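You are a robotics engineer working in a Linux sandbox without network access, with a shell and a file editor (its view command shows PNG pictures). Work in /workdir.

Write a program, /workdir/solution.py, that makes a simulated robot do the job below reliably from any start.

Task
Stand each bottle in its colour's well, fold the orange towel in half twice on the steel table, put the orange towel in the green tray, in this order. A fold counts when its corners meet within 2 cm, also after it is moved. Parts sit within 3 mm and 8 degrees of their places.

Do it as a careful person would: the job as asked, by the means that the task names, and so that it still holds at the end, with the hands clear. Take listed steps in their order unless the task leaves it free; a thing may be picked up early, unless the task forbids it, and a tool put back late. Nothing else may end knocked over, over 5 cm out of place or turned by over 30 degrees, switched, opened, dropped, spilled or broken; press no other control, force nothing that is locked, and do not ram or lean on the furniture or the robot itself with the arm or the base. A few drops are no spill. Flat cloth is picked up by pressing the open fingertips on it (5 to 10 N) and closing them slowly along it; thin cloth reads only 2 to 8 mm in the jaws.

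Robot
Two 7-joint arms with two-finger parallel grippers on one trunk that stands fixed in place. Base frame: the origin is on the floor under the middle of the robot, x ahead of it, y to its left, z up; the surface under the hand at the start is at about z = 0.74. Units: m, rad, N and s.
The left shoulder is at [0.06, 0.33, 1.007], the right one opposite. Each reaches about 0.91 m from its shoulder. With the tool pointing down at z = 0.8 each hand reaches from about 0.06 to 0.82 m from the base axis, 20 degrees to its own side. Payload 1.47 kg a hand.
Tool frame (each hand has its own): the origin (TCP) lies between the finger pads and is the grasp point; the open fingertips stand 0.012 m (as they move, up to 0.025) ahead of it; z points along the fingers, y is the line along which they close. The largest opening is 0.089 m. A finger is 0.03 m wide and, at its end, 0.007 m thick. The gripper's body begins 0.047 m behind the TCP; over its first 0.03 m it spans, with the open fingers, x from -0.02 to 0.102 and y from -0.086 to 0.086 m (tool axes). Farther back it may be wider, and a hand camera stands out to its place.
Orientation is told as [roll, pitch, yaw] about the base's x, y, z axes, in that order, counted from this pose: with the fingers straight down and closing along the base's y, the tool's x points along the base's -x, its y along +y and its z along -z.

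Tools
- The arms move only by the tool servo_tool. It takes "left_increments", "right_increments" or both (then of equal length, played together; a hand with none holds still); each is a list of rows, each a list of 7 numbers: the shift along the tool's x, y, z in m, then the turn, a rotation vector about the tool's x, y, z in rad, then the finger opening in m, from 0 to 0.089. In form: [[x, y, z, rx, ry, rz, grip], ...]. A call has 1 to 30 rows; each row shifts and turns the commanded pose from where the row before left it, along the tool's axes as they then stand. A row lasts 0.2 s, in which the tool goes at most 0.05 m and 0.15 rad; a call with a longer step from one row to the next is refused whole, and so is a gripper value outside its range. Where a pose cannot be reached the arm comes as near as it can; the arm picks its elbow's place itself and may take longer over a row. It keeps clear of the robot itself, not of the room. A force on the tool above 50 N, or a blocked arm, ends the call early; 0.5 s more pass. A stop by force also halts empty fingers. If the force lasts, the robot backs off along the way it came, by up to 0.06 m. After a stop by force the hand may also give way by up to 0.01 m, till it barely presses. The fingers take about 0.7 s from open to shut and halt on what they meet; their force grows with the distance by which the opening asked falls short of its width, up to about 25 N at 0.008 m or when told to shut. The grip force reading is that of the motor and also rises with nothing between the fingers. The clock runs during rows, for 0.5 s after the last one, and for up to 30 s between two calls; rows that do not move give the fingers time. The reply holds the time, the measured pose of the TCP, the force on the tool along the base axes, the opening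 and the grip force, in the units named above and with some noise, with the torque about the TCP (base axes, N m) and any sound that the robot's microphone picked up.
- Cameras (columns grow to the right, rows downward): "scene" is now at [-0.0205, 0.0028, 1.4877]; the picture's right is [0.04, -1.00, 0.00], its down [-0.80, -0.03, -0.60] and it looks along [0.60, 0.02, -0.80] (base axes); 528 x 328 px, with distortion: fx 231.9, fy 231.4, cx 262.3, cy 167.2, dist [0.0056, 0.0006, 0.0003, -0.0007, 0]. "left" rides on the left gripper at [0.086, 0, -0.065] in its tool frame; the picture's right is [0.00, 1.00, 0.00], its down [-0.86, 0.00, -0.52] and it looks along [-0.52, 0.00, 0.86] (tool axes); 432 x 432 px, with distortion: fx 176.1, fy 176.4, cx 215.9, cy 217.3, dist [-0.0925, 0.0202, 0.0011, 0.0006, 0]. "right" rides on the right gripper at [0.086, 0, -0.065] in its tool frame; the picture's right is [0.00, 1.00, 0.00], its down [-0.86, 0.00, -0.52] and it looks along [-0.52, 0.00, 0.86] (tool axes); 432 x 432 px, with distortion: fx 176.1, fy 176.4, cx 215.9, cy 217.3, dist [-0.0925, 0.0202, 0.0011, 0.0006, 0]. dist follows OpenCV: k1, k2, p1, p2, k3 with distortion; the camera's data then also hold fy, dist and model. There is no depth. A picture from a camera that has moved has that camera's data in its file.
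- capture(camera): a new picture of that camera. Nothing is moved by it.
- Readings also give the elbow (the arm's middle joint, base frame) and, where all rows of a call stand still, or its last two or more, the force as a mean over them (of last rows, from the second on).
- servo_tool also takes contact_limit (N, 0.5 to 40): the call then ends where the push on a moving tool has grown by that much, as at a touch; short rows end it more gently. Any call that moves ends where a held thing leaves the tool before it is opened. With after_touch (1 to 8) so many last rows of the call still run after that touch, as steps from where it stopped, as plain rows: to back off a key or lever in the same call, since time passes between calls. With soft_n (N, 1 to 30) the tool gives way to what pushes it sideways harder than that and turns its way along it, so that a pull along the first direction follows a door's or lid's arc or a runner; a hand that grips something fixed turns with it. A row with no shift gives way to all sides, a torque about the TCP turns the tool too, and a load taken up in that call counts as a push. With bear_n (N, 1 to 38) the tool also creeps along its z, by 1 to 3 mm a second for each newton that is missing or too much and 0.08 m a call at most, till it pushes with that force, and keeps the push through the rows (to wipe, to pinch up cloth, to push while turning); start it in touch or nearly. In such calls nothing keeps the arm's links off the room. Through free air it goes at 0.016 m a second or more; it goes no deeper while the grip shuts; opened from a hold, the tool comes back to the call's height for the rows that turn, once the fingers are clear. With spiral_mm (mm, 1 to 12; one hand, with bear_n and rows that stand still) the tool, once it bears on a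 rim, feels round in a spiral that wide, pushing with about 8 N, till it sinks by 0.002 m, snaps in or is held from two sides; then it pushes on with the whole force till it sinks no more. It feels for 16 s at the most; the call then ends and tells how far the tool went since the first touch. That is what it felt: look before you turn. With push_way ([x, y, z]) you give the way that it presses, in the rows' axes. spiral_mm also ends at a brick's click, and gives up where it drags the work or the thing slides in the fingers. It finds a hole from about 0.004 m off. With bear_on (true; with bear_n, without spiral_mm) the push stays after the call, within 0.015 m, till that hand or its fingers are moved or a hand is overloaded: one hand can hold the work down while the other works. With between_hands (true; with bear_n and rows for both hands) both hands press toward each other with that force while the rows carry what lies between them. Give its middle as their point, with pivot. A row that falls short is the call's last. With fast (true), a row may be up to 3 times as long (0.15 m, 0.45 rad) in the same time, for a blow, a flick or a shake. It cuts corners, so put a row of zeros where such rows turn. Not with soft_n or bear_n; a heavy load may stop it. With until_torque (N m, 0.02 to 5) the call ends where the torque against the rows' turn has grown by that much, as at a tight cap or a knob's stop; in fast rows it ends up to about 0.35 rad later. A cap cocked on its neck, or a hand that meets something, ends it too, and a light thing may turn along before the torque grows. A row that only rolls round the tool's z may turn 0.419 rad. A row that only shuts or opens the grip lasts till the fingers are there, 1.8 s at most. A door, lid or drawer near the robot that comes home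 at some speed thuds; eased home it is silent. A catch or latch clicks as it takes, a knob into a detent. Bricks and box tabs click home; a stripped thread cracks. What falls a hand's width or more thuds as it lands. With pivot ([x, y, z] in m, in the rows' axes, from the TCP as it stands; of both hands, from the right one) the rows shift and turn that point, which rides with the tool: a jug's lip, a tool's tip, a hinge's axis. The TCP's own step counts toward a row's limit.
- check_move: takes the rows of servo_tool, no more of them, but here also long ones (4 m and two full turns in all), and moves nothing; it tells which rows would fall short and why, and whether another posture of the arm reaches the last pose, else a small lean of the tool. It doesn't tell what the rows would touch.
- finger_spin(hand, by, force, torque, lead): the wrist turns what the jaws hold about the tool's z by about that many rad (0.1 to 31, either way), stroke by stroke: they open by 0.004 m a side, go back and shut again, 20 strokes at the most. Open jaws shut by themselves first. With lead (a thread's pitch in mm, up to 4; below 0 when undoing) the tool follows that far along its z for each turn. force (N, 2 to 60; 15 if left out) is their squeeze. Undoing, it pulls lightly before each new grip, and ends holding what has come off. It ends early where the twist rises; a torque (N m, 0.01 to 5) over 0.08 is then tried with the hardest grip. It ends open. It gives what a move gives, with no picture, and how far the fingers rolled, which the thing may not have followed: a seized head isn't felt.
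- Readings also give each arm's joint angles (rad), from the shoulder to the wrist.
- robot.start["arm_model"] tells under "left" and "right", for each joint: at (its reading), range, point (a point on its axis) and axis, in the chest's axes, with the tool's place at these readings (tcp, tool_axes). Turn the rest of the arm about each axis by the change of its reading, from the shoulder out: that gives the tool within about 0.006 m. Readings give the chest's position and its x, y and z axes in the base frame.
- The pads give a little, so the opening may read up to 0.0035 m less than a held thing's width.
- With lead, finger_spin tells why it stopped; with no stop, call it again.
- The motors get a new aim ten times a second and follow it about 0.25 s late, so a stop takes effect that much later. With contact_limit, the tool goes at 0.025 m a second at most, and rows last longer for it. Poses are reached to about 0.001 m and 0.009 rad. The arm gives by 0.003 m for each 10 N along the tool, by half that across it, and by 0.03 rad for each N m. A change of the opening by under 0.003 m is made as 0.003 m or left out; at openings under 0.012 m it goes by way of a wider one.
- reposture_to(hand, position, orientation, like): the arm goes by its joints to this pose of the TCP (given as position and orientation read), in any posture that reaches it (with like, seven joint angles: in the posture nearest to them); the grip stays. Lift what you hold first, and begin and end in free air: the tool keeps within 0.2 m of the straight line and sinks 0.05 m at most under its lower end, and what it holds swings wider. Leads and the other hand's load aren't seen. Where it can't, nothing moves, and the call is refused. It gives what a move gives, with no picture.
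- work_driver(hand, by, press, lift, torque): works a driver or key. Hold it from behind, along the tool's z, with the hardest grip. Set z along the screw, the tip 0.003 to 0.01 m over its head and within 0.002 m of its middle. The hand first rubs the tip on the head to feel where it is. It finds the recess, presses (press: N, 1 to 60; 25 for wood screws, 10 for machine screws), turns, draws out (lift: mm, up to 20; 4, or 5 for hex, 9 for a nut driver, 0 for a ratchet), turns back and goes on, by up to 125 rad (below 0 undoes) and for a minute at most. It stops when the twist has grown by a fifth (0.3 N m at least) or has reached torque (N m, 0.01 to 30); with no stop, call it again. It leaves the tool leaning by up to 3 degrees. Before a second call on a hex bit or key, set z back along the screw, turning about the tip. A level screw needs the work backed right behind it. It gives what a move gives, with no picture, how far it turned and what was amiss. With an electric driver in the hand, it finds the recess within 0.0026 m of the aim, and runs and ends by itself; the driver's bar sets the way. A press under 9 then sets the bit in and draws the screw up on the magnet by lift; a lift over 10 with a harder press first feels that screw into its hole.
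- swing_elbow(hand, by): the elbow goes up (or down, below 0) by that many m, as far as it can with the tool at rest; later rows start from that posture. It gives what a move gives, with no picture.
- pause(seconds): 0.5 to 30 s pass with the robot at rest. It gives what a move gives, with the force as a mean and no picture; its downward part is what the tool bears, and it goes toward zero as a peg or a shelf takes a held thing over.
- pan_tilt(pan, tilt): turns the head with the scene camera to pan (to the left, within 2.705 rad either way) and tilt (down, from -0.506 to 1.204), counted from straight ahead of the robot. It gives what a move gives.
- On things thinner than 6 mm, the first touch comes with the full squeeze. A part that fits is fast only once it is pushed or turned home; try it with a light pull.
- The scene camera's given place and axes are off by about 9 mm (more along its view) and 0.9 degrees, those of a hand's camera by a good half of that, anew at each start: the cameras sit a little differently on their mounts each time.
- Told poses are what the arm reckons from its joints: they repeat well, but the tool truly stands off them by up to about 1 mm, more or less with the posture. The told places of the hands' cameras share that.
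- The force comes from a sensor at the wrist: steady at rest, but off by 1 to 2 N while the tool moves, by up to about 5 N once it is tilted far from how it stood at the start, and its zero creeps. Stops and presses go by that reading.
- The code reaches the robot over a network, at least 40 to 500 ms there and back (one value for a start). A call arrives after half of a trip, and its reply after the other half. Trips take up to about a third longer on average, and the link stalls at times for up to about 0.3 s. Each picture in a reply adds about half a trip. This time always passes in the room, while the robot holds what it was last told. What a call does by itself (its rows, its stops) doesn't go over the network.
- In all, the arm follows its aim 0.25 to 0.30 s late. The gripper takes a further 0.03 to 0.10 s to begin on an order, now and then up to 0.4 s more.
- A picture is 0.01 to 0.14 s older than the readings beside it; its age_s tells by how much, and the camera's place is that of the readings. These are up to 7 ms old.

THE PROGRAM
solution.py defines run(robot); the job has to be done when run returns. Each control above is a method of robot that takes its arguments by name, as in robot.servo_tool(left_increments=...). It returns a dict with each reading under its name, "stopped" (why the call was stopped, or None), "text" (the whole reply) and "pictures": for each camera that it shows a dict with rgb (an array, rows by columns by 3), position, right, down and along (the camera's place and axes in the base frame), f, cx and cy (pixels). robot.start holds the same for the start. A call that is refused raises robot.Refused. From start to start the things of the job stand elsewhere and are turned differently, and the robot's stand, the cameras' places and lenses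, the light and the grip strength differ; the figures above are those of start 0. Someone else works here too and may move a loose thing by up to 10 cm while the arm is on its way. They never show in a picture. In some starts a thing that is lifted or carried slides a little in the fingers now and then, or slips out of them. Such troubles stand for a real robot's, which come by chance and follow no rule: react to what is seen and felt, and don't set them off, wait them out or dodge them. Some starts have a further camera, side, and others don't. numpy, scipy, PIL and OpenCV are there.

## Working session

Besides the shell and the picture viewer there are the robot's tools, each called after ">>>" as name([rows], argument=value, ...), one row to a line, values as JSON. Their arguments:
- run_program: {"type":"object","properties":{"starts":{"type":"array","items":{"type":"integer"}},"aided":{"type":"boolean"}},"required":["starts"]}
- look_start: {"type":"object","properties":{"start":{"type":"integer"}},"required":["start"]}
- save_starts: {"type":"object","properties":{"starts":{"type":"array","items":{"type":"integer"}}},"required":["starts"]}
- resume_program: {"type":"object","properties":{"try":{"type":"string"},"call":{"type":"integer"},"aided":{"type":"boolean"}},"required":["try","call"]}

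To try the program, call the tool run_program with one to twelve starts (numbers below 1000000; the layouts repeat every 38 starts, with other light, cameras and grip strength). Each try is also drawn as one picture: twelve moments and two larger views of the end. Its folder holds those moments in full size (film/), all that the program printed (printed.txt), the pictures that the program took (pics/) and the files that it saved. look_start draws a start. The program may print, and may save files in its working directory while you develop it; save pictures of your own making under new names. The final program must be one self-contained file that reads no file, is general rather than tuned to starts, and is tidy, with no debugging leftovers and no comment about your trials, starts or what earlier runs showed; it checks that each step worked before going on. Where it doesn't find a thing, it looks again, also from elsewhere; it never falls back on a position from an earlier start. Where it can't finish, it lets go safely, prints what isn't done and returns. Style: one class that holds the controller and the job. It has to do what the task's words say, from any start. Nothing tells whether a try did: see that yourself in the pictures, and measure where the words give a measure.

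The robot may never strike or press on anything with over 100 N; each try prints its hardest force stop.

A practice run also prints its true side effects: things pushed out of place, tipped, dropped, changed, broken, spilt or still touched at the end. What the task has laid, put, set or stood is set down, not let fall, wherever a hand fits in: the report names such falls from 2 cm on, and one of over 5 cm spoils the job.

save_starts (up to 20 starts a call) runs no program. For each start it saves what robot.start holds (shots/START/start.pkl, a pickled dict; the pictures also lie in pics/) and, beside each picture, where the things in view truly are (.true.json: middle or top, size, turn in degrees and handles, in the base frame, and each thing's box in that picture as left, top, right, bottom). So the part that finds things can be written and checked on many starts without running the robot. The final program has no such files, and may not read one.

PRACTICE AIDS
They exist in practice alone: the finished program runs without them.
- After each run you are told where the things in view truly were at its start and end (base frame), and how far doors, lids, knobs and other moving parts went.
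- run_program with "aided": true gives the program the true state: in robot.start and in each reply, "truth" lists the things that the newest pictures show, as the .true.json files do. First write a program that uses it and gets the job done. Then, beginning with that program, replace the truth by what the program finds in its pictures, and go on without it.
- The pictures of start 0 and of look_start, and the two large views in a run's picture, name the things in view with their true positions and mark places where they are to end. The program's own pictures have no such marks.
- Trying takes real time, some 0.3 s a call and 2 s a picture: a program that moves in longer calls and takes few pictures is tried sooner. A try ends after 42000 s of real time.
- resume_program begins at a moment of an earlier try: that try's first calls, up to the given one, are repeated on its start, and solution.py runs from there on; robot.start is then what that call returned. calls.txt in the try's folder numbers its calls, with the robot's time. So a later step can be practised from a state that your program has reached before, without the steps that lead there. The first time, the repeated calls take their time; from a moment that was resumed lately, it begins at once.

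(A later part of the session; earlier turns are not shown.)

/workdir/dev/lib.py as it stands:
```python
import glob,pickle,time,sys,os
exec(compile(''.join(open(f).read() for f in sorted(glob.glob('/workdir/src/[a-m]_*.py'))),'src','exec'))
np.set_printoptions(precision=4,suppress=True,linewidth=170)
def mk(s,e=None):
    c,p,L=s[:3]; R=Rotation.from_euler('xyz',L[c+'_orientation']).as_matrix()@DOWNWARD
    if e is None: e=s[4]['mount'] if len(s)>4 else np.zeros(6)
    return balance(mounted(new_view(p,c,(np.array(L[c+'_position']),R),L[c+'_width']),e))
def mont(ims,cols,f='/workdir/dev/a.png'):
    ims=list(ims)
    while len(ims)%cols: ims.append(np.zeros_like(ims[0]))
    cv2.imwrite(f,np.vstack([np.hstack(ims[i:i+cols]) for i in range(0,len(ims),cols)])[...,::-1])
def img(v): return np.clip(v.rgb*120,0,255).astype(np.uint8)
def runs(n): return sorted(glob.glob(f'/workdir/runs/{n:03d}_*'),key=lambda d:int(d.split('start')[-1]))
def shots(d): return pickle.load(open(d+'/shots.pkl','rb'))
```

View /workdir/runs/019_start774/film.png

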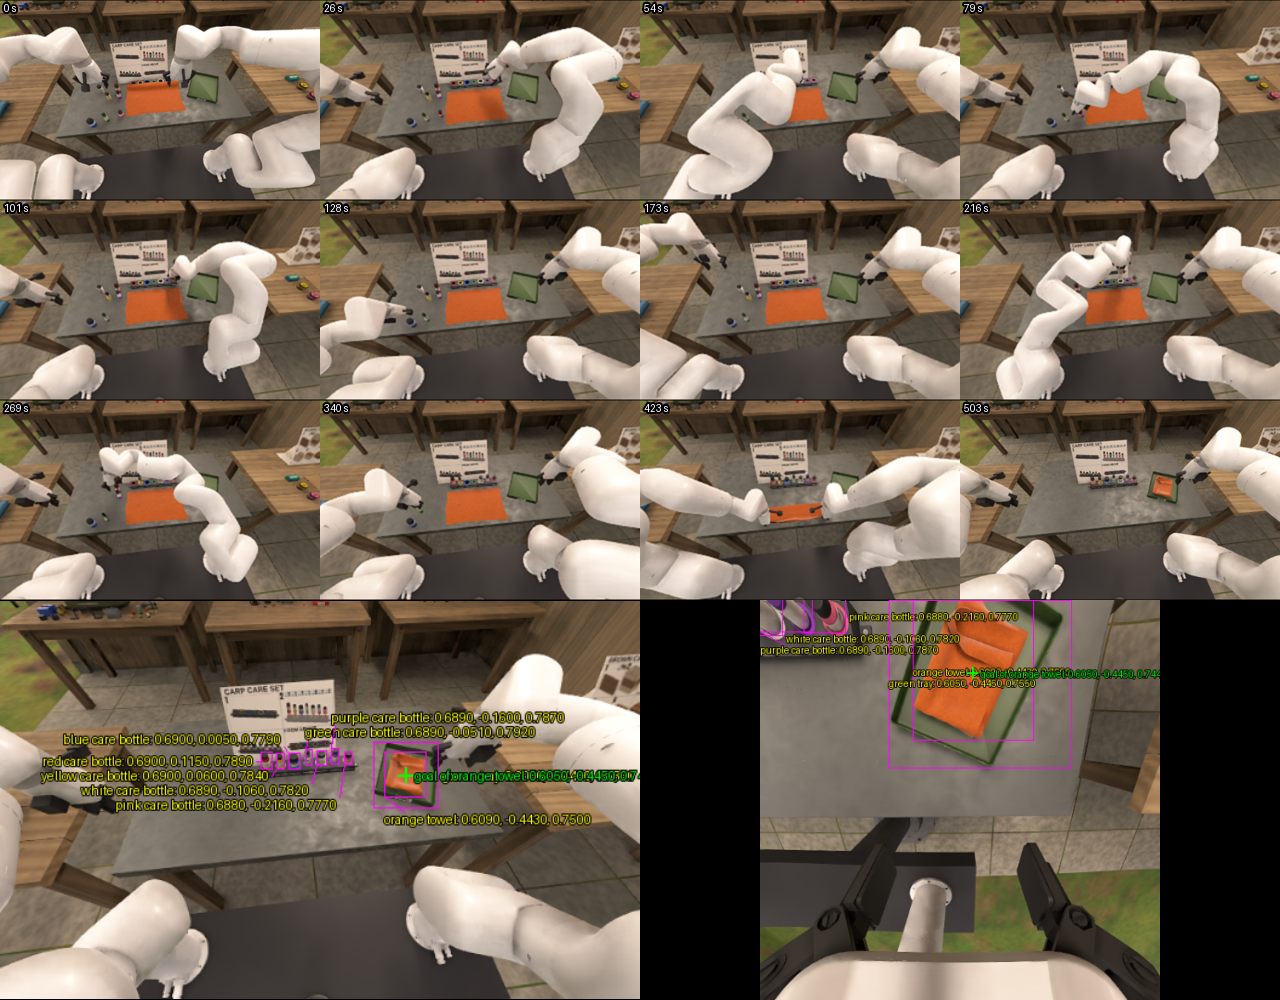

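```bash
cd /workdir; sed -n '168,190p' runs/019_start760/log.txt | cut -c1-190; echo ...; sed -n '300,350p' runs/019_start760/log.txt | cut -c1-190
```

```text
## purple left 0.5302144864995627 None [0.5937 0.4008 0.809 ] (array([0.5937, 0.4008, 0.74  ]), array([0., 0., 1.]))
133 227 take_bottle<rack_the_bottles l  p[0.5939, 0.4004, 0.8845] F[0.2, -0.1, -0.1] M[0.02, 0.03, 0.01] w0.0884 g0 q[2.0, -0.4, -2.1, 2.1, -0.5, 0.6, 0.2]  
134 pic57 left look<take_bottle
135 228 take_bottle<rack_the_bottles l  p[0.5935, 0.4017, 0.8541] F[0.1, -0.2, 0.0] M[0.01, 0.02, 0.01] w0.0364 g0 q[2.0, -0.4, -2.2, 2.2, -0.6, 0.6, 0.3]  
136 pic58 left look<take_bottle
137 231 take_bottle<rack_the_bottles l {'contact_limit': 3} p[0.5937, 0.4006, 0.8094] F[0.2, -0.1, 0.0] M[0.01, 0.03, 0.01] w0.0364 g0 q[2.2, -0.5, -2.3, 2.2, -0.7, 0.5, 0.4]  
138 pic59 left look<take_bottle
139 234 take_bottle<rack_the_bottles l  p[0.5936, 0.4006, 0.8095] F[0.2, -0.1, -0.1] M[0.01, 0.02, 0.02] w0.0248 g27 q[2.2, -0.5, -2.3, 2.2, -0.7, 0.5, 0.4]  
140 pic60 left look<take_bottle
141 236 take_bottle<rack_the_bottles l  p[0.593, 0.401, 0.9239] F[0.1, -0.1, -0.6] M[0.02, 0.01, 0.01] w0.0248 g27 q[1.9, -0.3, -2.0, 2.1, -0.4, 0.7, 0.1]  
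142 240 carry_bottle<seat_bottle l  p[0.6595, -0.0603, 0.9255] F[0.2, -0.1, -0.5] M[0.01, 0.03, 0.01] w0.0248 g28 q[3.1, -1.3, -1.6, 1.1, -1.3, 1.4, -0.0]  
   T purple [0.659,-0.061,0.899,0.001]
143 241 carry_bottle<seat_bottle l  p[0.6605, -0.0602, 0.9257] F[0.0, -0.1, -0.3] M[0.02, -0.01, 0.01] w0.0248 g27 q[3.1, -1.3, -1.6, 1.1, -1.3, 1.4, -0.0]  
144 244 carry_bottle<stand_bottle l  p[0.4884, 0.3293, 0.9262] F[0.1, 0.0, -0.3] M[0.01, 0.0, 0.01] w0.0248 g27 q[1.6, -1.3, -1.2, 2.4, -1.3, 1.4, 0.9]  
   T purple [0.488,0.329,0.899,0.001]
145 246 stand_bottle<put_aside l  p[0.489, 0.3281, 0.8296] F[0.2, 0.1, -0.4] M[-0.02, 0.02, 0.02] w0.0248 g27 q[1.6, -1.3, -1.5, 2.5, -1.5, 1.3, 0.9]  
   T purple [0.488,0.328,0.802,0.001]
146 249 stand_bottle<put_aside l {'contact_limit': 2.5} p[0.489, 0.3282, 0.8093] F[0.0, -0.2, 0.4] M[-0.02, 0.0, 0.01] w0.0248 g27 q[1.6, -1.3, -1.5, 2.5, -1.6, 1.2, 1.0] stopped in row 13 (
   T purple [0.489,0.328,0.782,0.0]
147 250 let_go_bottle<stand_bottle l  p[0.489, 0.3283, 0.8092] F[-0.1, -0.1, 0.1] M[0.0, 0.0, 0.01] w0.0364 g0 q[1.6, -1.3, -1.5, 2.5, -1.6, 1.2, 1.0]  
148 252 let_go_bottle<stand_bottle l  p[0.4895, 0.3277, 0.9057] F[0.2, -0.3, 0.0] M[0.03, 0.03, 0.02] w0.0364 g0 q[1.6, -1.3, -1.3, 2.4, -1.3, 1.4, 0.9]  
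## purple left 0.49140829321604557 None [0.489  0.3288 0.809 ] (array([0.489 , 0.3288, 0.74  ]), array([0., 0., 1.]))
149 254 take_bottle<rack_the_bottles l  p[0.4881, 0.3292, 0.8845] F[0.1, -0.1, -0.1] M[0.02, 0.01, 0.01] w0.0888 g0 q[1.6, -1.3, -1.3, 2.4, -1.4, 1.4, 0.9]  
...
## towel [ 0.4077 -0.013   0.74  ] [0.1382 0.4214] 0.9905966206233029
233 390 park<second_fold r  p[0.3993, -0.4198, 1.02] F[-0.5, 0.4, -0.5] M[-0.06, -0.08, -0.01] w0.0888 g0 q[-0.3, -0.6, -0.0, 2.5, 0.1, 1.1, -0.3]  
234 394 settle_over<second_fold l  p[0.4175, -0.2059, 0.8635] F[0.0, -0.1, 0.1] M[0.0, 0.01, 0.0] w0.0500 g0 q[0.4, 0.9, 0.8, 1.3, -0.6, 1.2, 1.3]  
235 pic93 left look<settle_over
236 396 pinch<second_fold l  p[0.4134, -0.2073, 0.7671] F[0.2, -0.3, -0.2] M[0.04, 0.03, 0.0] w0.0500 g0 q[0.5, 1.0, 0.8, 1.4, -0.7, 1.1, 1.4]  
237 398 fingers<pinch l {'bear_n': 10} p[0.4138, -0.2084, 0.7645] F[-0.8, 1.6, 9.9] M[0.37, -0.03, 0.03] w0.0508 g2 q[0.5, 1.0, 0.8, 1.4, -0.7, 1.1, 1.4]  
238 401 pinch<second_fold l {'bear_n': 10} p[0.4146, -0.2086, 0.7671] F[1.0, -0.4, 8.8] M[0.13, -0.02, 0.0] w0.0068 g17 q[0.5, 1.0, 0.8, 1.4, -0.7, 1.0, 1.4]  
239 403 lifts_whole<second_fold l  p[0.4123, -0.1408, 0.8369] F[0.0, 0.1, 0.0] M[0.01, 0.0, 0.01] w0.0064 g16 q[0.3, 0.7, 0.9, 1.7, -0.6, 1.1, 1.3]  
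240 pic94 left look<lifts_whole
   T towel [[0.463,-0.15,0.807],[0.463,-0.162,0.816],[0.472,0.176,0.743],[0.471,0.169,0.741]] dmax 345
## peek 0.0
241 406 second_fold<fold_the_towel l  p[0.4161, 0.0167, 0.9106] F[0.0, -0.2, -0.2] M[0.04, 0.01, 0.02] w0.0064 g16 q[-0.5, 0.2, 1.2, 2.1, -0.3, 1.0, 0.9]  
242 pic95 left look<second_fold
   T towel [[0.467,0.008,0.881],[0.466,-0.005,0.89],[0.472,0.176,0.743],[0.471,0.169,0.741]] dmax 233
## flip end [0.4167 0.1977 0.74  ] [0.4131 0.1745 0.74  ]
243 409 second_fold<fold_the_towel l  p[0.4127, 0.1342, 0.7834] F[-0.1, 0.1, 0.0] M[0.02, -0.02, 0.01] w0.0064 g16 q[-1.0, 0.4, 1.3, 2.6, 0.0, 0.3, 0.2]  
244 410 fingers<second_fold l  p[0.4128, 0.1341, 0.7834] F[0.2, -0.3, 0.0] M[0.03, 0.02, -0.01] w0.0284 g0 q[-1.0, 0.4, 1.3, 2.6, 0.0, 0.3, 0.2]  
245 412 second_fold<fold_the_towel l  p[0.4133, 0.1499, 0.9005] F[0.1, -0.3, 0.1] M[0.03, 0.01, -0.01] w0.0284 g0 q[-1.7, 0.3, 2.2, 2.4, -0.3, 0.9, 0.7]  
246 414 park<find_patch l  p[0.3601, 0.4606, 1.0201] F[0.4, -0.4, 0.0] M[0.05, 0.07, 0.01] w0.0284 g0 q[-2.4, 1.1, 2.4, 2.5, -0.7, 1.4, 0.3]  
247 419 reposture<square_elbow l rep p[0.3597, 0.4609, 1.0199] F[-0.1, -0.3, 0.1] M[0.05, -0.01, 0.01] w0.0284 g0 q[-0.5, -0.7, -0.0, 2.5, 0.1, 1.1, -0.5]  
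248 423 look_from<find_patch r  p[0.3091, 0.048, 1.0505] F[-0.3, 0.4, -0.4] M[-0.07, -0.06, -0.02] w0.0888 g0 q[-0.2, -0.8, 1.1, 2.2, 0.4, 1.0, 0.7]  
249 pic96 right look<look_from
   T towel [[0.46,0.168,0.746],[0.467,0.172,0.744],[0.472,0.177,0.743],[0.471,0.171,0.741]] dmax 15
## towel [0.4083 0.074  0.74  ] [0.1425 0.2119] 0.982277026291679
## fold True
250 426 settle_over<lift_packet r  p[0.4163, 0.1591, 0.8653] F[-0.4, 0.4, -0.1] M[-0.05, -0.06, 0.0] w0.0608 g0 q[-1.5, -0.8, 2.2, 1.5, 0.7, 1.2, 0.5]  
251 pic97 right look<settle_over
## packet edge [0.4107 0.1753 0.74  ]
252 428 edge_pinch<lift_packet r  p[0.41, 0.1559, 0.7653] F[-0.5, 0.3, -0.3] M[-0.06, -0.07, 0.01] w0.0608 g0 q[-1.5, -1.0, 2.3, 1.5, 0.8, 1.1, 0.5]  
253 430 fingers<edge_pinch r {'bear_n': 8.0} p[0.4101, 0.1575, 0.7623] F[-2.6, 0.8, 7.1] M[0.11, 0.04, 0.04] w0.0616 g2 q[-1.5, -1.0, 2.3, 1.5, 0.8, 1.1, 0.5]  
254 431 edge_pinch<lift_packet r {'bear_n': 8.0} p[0.4105, 0.1567, 0.7622] F[-2.6, 0.3, 8.0] M[-0.07, 0.05, 0.02] w0.0616 g2 q[-1.5, -1.0, 2.3, 1.6, 0.8, 1.0, 0.5]  
255 432 edge_pinch<lift_packet r {'bear_n': 8.0} p[0.4106, 0.1564, 0.7622] F[-3.0, 0.2, 8.0] M[-0.12, 0.01, 0.02] w0.0616 g2 q[-1.5, -1.0, 2.3, 1.6, 0.8, 1.0, 0.5]  
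256 436 edge_pinch<lift_packet r {'bear_n': 8.0} p[0.4133, 0.1352, 0.767] F[0.7, 0.3, 8.2] M[-0.16, 0.0, 0.02] w0.0076 g20 q[-1.5, -1.0, 2.2, 1.5, 0.7, 1.2, 0.5]  
257 439 lifts_whole<lift_packet r  p[0.4098, 0.083, 0.8383] F[-0.3, 0.2, -0.6] M[-0.08, -0.05, -0.02] w0.0072 g18 q[-1.4, -0.7, 2.1, 1.9, 0.7, 1.0, 0.4]  
258 pic98 right look<lifts_whole
   T towel [[0.459,0.064,0.849],[0.468,0.09,0.848],[0.465,0.106,0.821],[0.457,0.111,0.813]] dmax 59
## peek 0.0
259 441 lift_packet<carry_to_tray r  p[0.4138, 0.0102, 0.9873] F[-0.5, 0.6, -0.8] M[-0.13, -0.08, 0.0] w0.0072 g18 q[-1.0, -0.4, 1.6, 1.9, 0.4, 1.2, 0.4]  
260 445 hang_over<carry_to_tray r  p[0.4682, -0.3943, 0.9879] F[-0.6, 0.0, -0.6] M[-0.01, -0.1, 0.05] w0.0068 g18 q[-1.3, -0.4, 1.0, 2.2, 0.4, 1.2, 1.0]  
261 pic99 right look<carry_to_tray
   T towel [[0.453,-0.444,0.999],[0.468,-0.451,1.0],[0.486,-0.451,0.98],[0.496,-0.444,0.964]] dmax 55
## tray [ 0.5866 -0.3736  0.74  ] (array([ 0.5985, -0.3733,  0.74  ]), array([0.2551, 0.2198]), np.True_)
262 450 lay_packet<carry_to_tray r  p[0.6193, -0.3809, 0.8124] F[-0.5, 0.1, -0.7] M[-0.01, -0.07, 0.04] w0.0068 g18 q[-0.8, 0.7, 0.9, 1.8, -0.6, 1.0, 1.8]  
263 451 release_end<lay_packet r  p[0.6355, -0.3791, 0.7836] F[-0.8, 0.1, 1.9] M[-0.01, -0.05, 0.01] w0.0068 g17 q[-0.9, 0.6, 0.7, 2.1, -0.9, 0.4, 2.0]  
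264 452 fingers<release_end r  p[0.6357, -0.3784, 0.7825] F[-0.4, 0.0, -0.3] M[0.0, -0.06, 0.01] w0.0348 g0 q[-0.8, 0.6, 0.7, 2.1, -0.9, 0.3, 2.0]  
265 455 release_end<lay_packet r  p[0.6204, -0.3806, 0.8838] F[-0.4, 0.2, -0.2] M[-0.02, -0.06, 0.0] w0.0348 g0 q[-0.9, 0.6, 1.0, 1.7, -0.6, 1.1, 1.7]  
266 456 rise<put_towel_in_tray r  p[0.6197, -0.3804, 0.8949] F[-0.5, 0.2, -0.2] M[-0.02, -0.06, -0.01] w0.0348 g0 q[-0.9, 0.6, 1.0, 1.7, -0.5, 1.1, 1.7]  
267 459 look_from<put_towel_in_tray r  p[0.4472, -0.373, 1.0003] F[-0.4, 0.3, -0.4] M[-0.04, -0.07, -0.01] w0.0884 g0 q[-2.3, 1.0, 2.3, 2.6, -1.0, 0.9, 0.6]  
268 pic100 right look<look_from
   T towel [[0.691,-0.426,0.751],[0.691,-0.43,0.749],[0.696,-0.436,0.746],[0.692,-0.438,0.745]] dmax 13
## tray True
```

```bash
cd /workdir; sed -n '137,158p' runs/019_start774/log.txt | cut -c1-190; echo ...; sed -n '370,397p' runs/019_start774/log.txt | cut -c1-190
```

```text
## white left 0.6060359043704341 None [0.6464 0.3626 0.799 ] (array([0.6464, 0.3626, 0.74  ]), array([0., 0., 1.]))
115 176 take_bottle<rack_the_bottles l  p[0.6464, 0.3622, 0.8838] F[-1.0, -1.2, -0.3] M[0.17, -0.15, 0.08] w0.0888 g0 q[2.2, -0.4, -2.3, 2.1, -0.7, 0.4, 0.4]  
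116 pic46 left look<take_bottle
117 178 take_bottle<rack_the_bottles l  p[0.6464, 0.3628, 0.8445] F[-0.6, -1.2, -0.1] M[0.15, -0.08, 0.07] w0.0472 g0 q[2.3, -0.5, -2.4, 2.1, -0.8, 0.3, 0.5]  
118 pic47 left look<take_bottle
119 180 take_bottle<rack_the_bottles l {'contact_limit': 3} p[0.6463, 0.363, 0.7991] F[-0.6, -1.3, -0.4] M[0.17, -0.1, 0.08] w0.0472 g0 q[2.5, -0.5, -2.6, 2.1, -0.9, 0.2, 0.6]  
120 pic48 left look<take_bottle
121 182 take_bottle<rack_the_bottles l  p[0.6461, 0.3629, 0.7991] F[-0.6, -1.2, -0.2] M[0.17, -0.09, 0.07] w0.0340 g25 q[2.5, -0.5, -2.6, 2.1, -0.9, 0.2, 0.6]  
122 pic49 left look<take_bottle
123 184 take_bottle<rack_the_bottles l  p[0.6454, 0.3639, 0.9142] F[-0.5, -0.9, -1.1] M[0.12, -0.1, 0.06] w0.0340 g25 q[2.2, -0.3, -2.2, 2.1, -0.5, 0.4, 0.3]  
124 188 carry_bottle<seat_bottle l  p[0.5822, -0.1025, 0.9142] F[-0.9, -0.7, -0.9] M[0.09, -0.14, 0.04] w0.0340 g24 q[3.1, -1.2, -1.6, 1.5, -1.7, 1.5, 1.4]  
   T white [0.582,-0.103,0.892,0.001]
125 189 carry_bottle<seat_bottle l  p[0.5833, -0.1023, 0.9144] F[-0.9, -1.3, -0.5] M[0.17, -0.1, 0.09] w0.0340 g25 q[3.1, -1.3, -1.6, 1.5, -1.7, 1.5, 1.4]  
126 192 carry_bottle<stand_bottle l  p[0.4901, 0.3298, 0.9157] F[-0.5, -1.3, -0.4] M[0.15, -0.05, 0.08] w0.0340 g25 q[1.5, -1.5, -1.2, 2.6, -1.6, 1.5, 1.0]  
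   T white [0.49,0.33,0.894,0.0]
127 193 stand_bottle<put_aside l  p[0.4892, 0.3294, 0.8195] F[-0.6, -0.9, -0.9] M[0.12, -0.1, 0.06] w0.0340 g25 q[1.5, -1.6, -1.5, 2.6, -1.9, 1.3, 1.0]  
   T white [0.489,0.329,0.797,0.0]
128 196 stand_bottle<put_aside l {'contact_limit': 2.5} p[0.4899, 0.3293, 0.7991] F[-1.1, -0.9, -0.1] M[0.11, -0.1, 0.06] w0.0340 g25 q[1.5, -1.6, -1.6, 2.6, -1.9, 1.3, 1.0] stopped in row 1
   T white [0.489,0.329,0.777,0.0]
129 198 let_go_bottle<stand_bottle l  p[0.49, 0.3294, 0.7991] F[-0.6, -1.0, -0.4] M[0.14, -0.09, 0.07] w0.0468 g0 q[1.5, -1.6, -1.6, 2.6, -1.9, 1.3, 1.0]  
130 200 let_go_bottle<stand_bottle l  p[0.4891, 0.3297, 0.9059] F[-0.7, -1.2, -0.6] M[0.15, -0.11, 0.08] w0.0468 g0 q[1.5, -1.5, -1.2, 2.6, -1.6, 1.4, 1.0]  
## white left 0.600590044589444 None [0.4899 0.3296 0.799 ] (array([0.4899, 0.3296, 0.74  ]), array([0., 0., 1.]))
...
## towel [0.4101 0.0559 0.74  ] [0.144  0.2106] 0.9838310979118915
## fold True
295 470 settle_over<lift_packet r  p[0.4185, 0.1411, 0.8658] F[0.3, -0.6, 0.0] M[0.08, 0.04, 0.02] w0.0603 g0 q[-1.3, -1.0, 1.9, 1.6, 1.0, 1.3, 0.4]  
296 pic113 right look<settle_over
## packet edge [0.4135 0.1565 0.74  ]
297 472 edge_pinch<lift_packet r  p[0.4136, 0.1363, 0.7656] F[0.4, -0.5, 0.3] M[0.08, 0.05, 0.01] w0.0603 g0 q[-1.4, -1.1, 2.0, 1.6, 1.0, 1.2, 0.4]  
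298 473 fingers<edge_pinch r {'bear_n': 8.0} p[0.4137, 0.1377, 0.7623] F[-1.3, 0.1, 7.4] M[0.28, 0.08, 0.03] w0.0616 g3 q[-1.4, -1.1, 2.0, 1.6, 1.0, 1.2, 0.4]  
299 475 edge_pinch<lift_packet r {'bear_n': 8.0} p[0.414, 0.137, 0.7622] F[-1.6, -0.4, 7.7] M[0.05, 0.13, 0.01] w0.0612 g1 q[-1.4, -1.1, 2.0, 1.6, 1.1, 1.2, 0.3]  
300 478 edge_pinch<lift_packet r {'bear_n': 8.0} p[0.4157, 0.1167, 0.7682] F[-0.5, 0.7, 10.5] M[-0.09, 0.22, -0.02] w0.0092 g28 q[-1.4, -1.2, 2.0, 1.6, 1.0, 1.3, 0.4]  
301 480 lifts_whole<lift_packet r  p[0.4134, 0.0627, 0.8378] F[0.3, -0.5, -0.2] M[0.03, 0.04, 0.02] w0.0071 g25 q[-1.2, -0.9, 1.8, 1.9, 1.0, 1.2, 0.2]  
302 pic114 right look<lifts_whole
   T towel [[0.459,0.054,0.85],[0.464,0.06,0.851],[0.469,0.079,0.825],[0.466,0.081,0.82]] dmax 40
## peek 0.0
303 482 lift_packet<carry_to_tray r  p[0.4149, -0.0082, 0.9873] F[0.1, -0.4, 0.1] M[0.02, 0.01, 0.02] w0.0071 g25 q[-1.0, -0.7, 1.4, 1.9, 0.7, 1.4, 0.2]  
304 486 hang_over<carry_to_tray r  p[0.4939, -0.4017, 0.9861] F[0.1, -0.6, -0.3] M[0.08, 0.0, 0.08] w0.0069 g23 q[-1.8, -0.8, 1.3, 2.0, 0.8, 1.5, 1.2]  
305 pic115 right look<carry_to_tray
   T towel [[0.466,-0.435,0.998],[0.471,-0.447,0.997],[0.485,-0.458,0.976],[0.49,-0.455,0.967]] dmax 44
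## tray [ 0.6071 -0.4427  0.74  ] (array([ 0.6214, -0.4504,  0.74  ]), array([0.249 , 0.2204]), np.True_)
306 490 lay_packet<carry_to_tray r  p[0.633, -0.4658, 0.8123] F[0.1, -0.6, -0.1] M[0.07, 0.0, 0.08] w0.0069 g24 q[-2.5, -1.1, 1.9, 1.6, 1.1, 1.2, 1.2]  
307 492 release_end<lay_packet r  p[0.6459, -0.4724, 0.7841] F[-0.2, -1.0, 1.8] M[0.12, 0.08, 0.07] w0.0064 g23 q[-2.3, -1.1, 2.0, 1.9, 1.4, 0.8, 1.0]  
308 493 fingers<release_end r  p[0.6465, -0.4722, 0.7831] F[0.1, -0.9, 0.3] M[0.12, 0.02, 0.06] w0.0344 g0 q[-2.3, -1.1, 2.0, 1.9, 1.4, 0.8, 1.0]  
309 495 release_end<lay_packet r  p[0.6315, -0.4656, 0.885] F[0.2, -0.3, 0.0] M[0.04, 0.03, 0.0] w0.0344 g0 q[-2.5, -1.0, 1.8, 1.6, 1.0, 1.3, 1.2]  
310 496 rise<put_towel_in_tray r  p[0.6322, -0.4655, 0.8949] F[0.3, -0.7, 0.2] M[0.09, 0.05, 0.01] w0.0344 g0 q[-2.5, -1.0, 1.8, 1.6, 1.0, 1.4, 1.2]  
311 499 look_from<put_towel_in_tray r  p[0.467, -0.4427, 1.0007] F[0.0, -0.5, 0.4] M[0.06, 0.04, 0.04] w0.0888 g0 q[-1.1, -0.7, 0.7, 2.6, 0.9, 0.8, -1.0]  
312 pic116 right look<look_from
   T towel [[0.609,-0.513,0.752],[0.67,-0.54,0.755],[0.677,-0.55,0.746],[0.674,-0.548,0.745]] dmax 77
## tray True
313 501 park r  p[0.4001, -0.4205, 1.0203] F[0.2, -0.5, 0.2] M[0.07, 0.04, 0.04] w0.0888 g0 q[-1.1, -0.8, 0.6, 2.4, 0.6, 1.2, -0.8]  
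```

```bash
cd /workdir; cat dev/exp.py dev/cloth4.py; grep -n "def tl\|def tilt\|def rolled" -A8 dev/base1.py dev/cloth2.py dev/cloth3.py | head -60
```

```text
def run(robot):
    b=B(robot); var=variant(robot); rng=np.random.default_rng(var+190); J=lambda: np.r_[rng.uniform(-.002,.002,2),0]
    roll=.45; kind=var%6
    C=b.towel(); c=C.mean(0); K,idx,u,v,a=frame(C)
    tray=[t for t in robot.start['truth'] if t['name']=='tray'][0]
    b.repost('right',[.45,-.3,1.0],tool(0)); b.repost('left',[.45,.25,1.0],tool(0))
    T={'left':((K['NL']+K['FL'])/2-v*.02+J(),tool(a-np.pi/2)),'right':((K['NR']+K['FR'])/2+v*.02+J(),tool(a+np.pi/2))}
    C=hangfold(b,T,.047,.14,-u,-u*.12,tag='1'); wall('fold1')
    Rc,Lc=C[:2].mean(0),C[2:].mean(0); v=(Lc-Rc)*[1,1,0]; v/=np.linalg.norm(v); u=np.cross(v,[0,0,1]); a=np.arctan2(u[1],u[0]); R=tool(a)
    q=.058; p=Rc-u*q+J(); h='left'
    b.move('right',[.42,-.45,.98],tool(0)); b.move(h,at(p,.88),R)
    if var%2==0: pinch(b,{h:(p+v*.022,R)},.05,10); A=.043
    else: edgepinch(b,h,p,-v,R,.047,.003,10,3,gap=.009); A=.043
    C=b.towel('pinched2')
    e=C[2:].mean(0)-u*q; mid=e-v*.21
    b.path('flip',{h:[(tcp(at(mid-v*.03,.74+.19-A),R),R,None),(tcp(at(mid+v*.03,.74+.19-A),R),R,None)]},v=.02); C=b.towel('top2')
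    E=C[2:].mean(0)-u*q-v*A; Q=rolled(R,v,roll)
    b.move(h,tcp(at(E,.756+.012*roll),Q),Q,v=.02)
    letgo(b,h,v,R,Q); b.snap(h); C=b.towel('free2'); wall('fold2')
    b.move(h,[.42,.42,.98],tool(0)); h='right'; d=v
    for n in (4,5,6,3):
        D=[.047,.058][var//6]; F=rng.choice([6,8,10]); goal=rng.choice([0,-.4]); rmax=rng.choice([.2,.35]); q4=rng.choice([.058,.07]); L=.20-D
        p=C.mean(0)-u*q4+J(); p=p+d*((C@d).max()-(C@d).mean())*.5; b.move(h,at(p-d*.02,.88),R)
        edgepinch2(b,h,p,d,R,D,float(F),goal,rmax); b.towel('pinched%d'%n); I=at(p-d*D,.74)
        b.move(h,tcp(I-d*.03+UP*.08,R),R,v=.02); b.snap(h); C=b.towel('peek%d'%n); ok=C[:,2].min()>.765
        print('CYCLE',n,'kind',kind,'D',D,'F',F,'goal',goal,'rmax',rmax,'q',q4,'w',b.last[h+'_width'],'ok',ok,C[:,2])
        if not ok:
            release(b,h,I,d,R,kind); b.snap(h); C=b.towel('free%d'%n)
            if np.ptp(C@v)>.05: break
            continue
        b.move(h,tcp(at(p-d*.16,.74+L+(.07 if n==3 else .045)),R),R,v=.025)
        if n==3:
            ty=np.radians(tray['yaw']+90); tu=np.array([np.cos(ty),np.sin(ty),0]); tu*=-np.sign(tu[0]); tc=np.array(tray['top'])
            R2=tool(np.arctan2(tu[1],tu[0])-np.pi/2); I=tc+tu*(.095-D)
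            b.move(h,tcp(at(I-tu*(L+.02),.74+L+.07),R2),R2,v=.03,w=.12)
            lay2(b,h,I,tu,L,R2,kind)
            b.move(h,at(tc+tu*.05,.90),tool(0,.54),.089); b.snap(h); b.towel('free3'); break
        lay2(b,h,I,d,L,R,kind); b.snap(h); C=b.towel('free%d'%n)
        if np.ptp(C@v)>.06: break
    wall('end'); b.save()
def epose(I,d,R,w,r,ah=None):
    """inner fingertip's pad edge at I"""
    Q=rolled(R,d,r); n=d*np.cos(r)-UP*np.sin(r)
    return I+n*w/2-Q[:,2]*(tipz(w)-.74 if ah is None else ah),Q
def row(A,Bq,g): return [*map(float,A[1].T@(Bq[0]-A[0])),*map(float,Rot.from_matrix(A[1].T@Bq[1]).as_rotvec()),float(g)]
def edgepinch2(b,h,e,d,R,D,F,goal,rmax,gap=.013,dz=.0055):
    I=at(e-d*D,.74); w=D+gap
    def pose(w,dz,up=0.,ah=None): return epose(I+UP*(dz+up),d,R,w,np.arcsin(min(rmax,dz/(w+.007))),ah)
    b.path('above',{h:[(*pose(w,dz,u),w) for u in (.06,.02,.01,.003)]},still=2)
    M0,F0=np.array(b.last[h+'_moment']),np.array(b.last[h+'_ft_force'])
    def share():
        f=np.array(b.last[h+'_ft_force'])-F0; m=np.array(b.last[h+'_moment'])-M0-np.cross(b.pose(h)[1][:,2]*.02,f)
        s=-(m@np.cross(UP,d))/(w/2+.0035)/max(f[2],1); print('share %.2f f %.1f dz %.1f z %.1f'%(s,f[2],dz*1000,(b.pose(h)[0][2]-pose(w,dz)[0][2])*1000)); return s
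    b.fingers([h],w,n=2,bear_n=F,bear_on=True); s=share()-goal
    for it in range(4):
        if abs(s)<.25: break
        z=dz-.0015*np.clip(s,-1,1)
        b.last=b.r.servo_tool(**{h+'_increments':[row(pose(w,dz),pose(w,z,(dz-z)/2),w)]+[[0]*6+[w]]*3},bear_n=F,bear_on=True); dz=z; s=share()-goal
    ws=np.linspace(w,.014,int((w-.014)/.0035)+1); P=[pose(g,dz,ah=(tipz(g)+tipz(w))/2-.74) for g in ws]
    rows=[row(A,Bq,g) for A,Bq,g in zip(P,P[1:],ws[1:])]+[[0]*7]
    b.last=b.r.servo_tool(**{h+'_increments':rows},bear_n=F); b.grip[h]=0; b.rep('shut',[h])
def release(b,h,I,d,R,kind):
    """I: floor point where the inner finger ends"""
    r,z=[(0,.011),(0,.011),(-.35,.014),(-.35,.014),(.3,.03),(0,.011)][kind]
    P=lambda I,w,r: epose(I,d,R,w,r)
    J=I+UP*z
    b.path('down',{h:[(*P(J,.008,r),None)]},v=.015)
    if kind==5: J=J-d*.015; b.path('back',{h:[(*P(J,.008,r),None)]},v=.01)
    if kind==2:
        b.fingers([h],.035); p,Q=b.pose(h)
        b.path('up',{h:[(p-Q[:,2]*.045,Q,None),(at(p-Q[:,2]*.045,.88),R,None)]},v=.02); return
    W=.035 if kind==3 else .06
    b.path('open',{h:[(*P(J,w,r),w) for w in np.linspace(.016,W,7)]},still=2)
    if kind==1:
        b.fingers([h],W,bear_n=4)
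        Q=b.pose(h)[1]; b.last=b.r.servo_tool(**{h+'_increments':[[*map(float,Q.T@(-d*.005)),0,0,0,W]]*5},bear_n=4); b.rep('drag',[h])
    if kind==3: b.path('turn',{h:[(*P(J+d*.01+UP*.005,W,0),W)]},v=.01,w=.07)
    if kind==4: b.path('back',{h:[(*P(J-d*.015-UP*.015,W,0),W)]},v=.01,w=.07)
    p,Q=b.pose(h); b.path('up',{h:[(p+UP*.04,Q,None),(at(p,.88),R,None)]},v=.02)
def lay2(b,h,I,d,L,R,kind):
    S=I-d*(L+.005)
    b.move(h,tcp(S-d*.015+UP*(L+.045),R),R,v=.03,w=.12,still=2); b.towel('hang')
    b.path('lay',{h:[(tcp(S-d*.015+UP*(L+.005),R),R,None),(tcp(S+d*.04+UP*(L-.02),R),R,None),(tcp(I-d*.02+UP*.045,R),R,None)]},v=.02)
    release(b,h,I,d,R,kind)
dev/cloth2.py:33:def rolled(R,d,r):
dev/cloth2.py-34-    return Rot.from_rotvec(np.cross([0,0,1],d)*r).as_matrix()@R
dev/cloth2.py-35-def hangfold(b,T,w,L,d,shift,F=7,zend=.774,cams=(),high=.02,tag='',drag=.02,tail=0.,roll=0.):
dev/cloth2.py-36-    pinch(b,T,w,F); b.snap(*cams); b.towel('pinched'+tag)
dev/cloth2.py-37-    H=.747+L
dev/cloth2.py-38-    P={h:b.pose(h)[0] for h in T}
dev/cloth2.py-39-    n=H-zend
dev/cloth2.py-40-    S={h:P[h]+shift-d*(n+drag+tail) for h in T}
dev/cloth2.py-41-    b.path('lift',{h:[(at(P[h],H+high),R,None)] for h,(p,R) in T.items()},v=.025); b.snap(*cams); b.towel('hang'+tag)
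```

```bash
cd /workdir; cat > dev/sp.py <<'E'
from lib import *
# usage: sp.py cols run_start=i,j,k ...   (indices into shots.pkl)
cols=int(sys.argv[1]); W=min(864,1728//cols); ims=[]
for arg in sys.argv[2:]:
    rs,_,sel=arg.partition('='); r,_,st=rs.partition('_')
    S=shots(sorted(glob.glob(f'/workdir/runs/{int(r):03d}_*start{st}'))[0])
    for i in (range(*map(int,sel.split(':'))) if ':' in sel else map(int,sel.split(','))):
        im=cv2.resize(np.ascontiguousarray(S[i][1]['rgb']),(W,W),interpolation=cv2.INTER_CUBIC if W>432 else cv2.INTER_AREA)
        cv2.putText(im,f'{st}:{i}',(5,W-8),0,0.6,(0,0,255),2); ims.append(im)
mont(ims,cols)
E
cd dev; python3 sp.py 4 19_774=113:117 19_760=97:101
```

```text
(no output)
```

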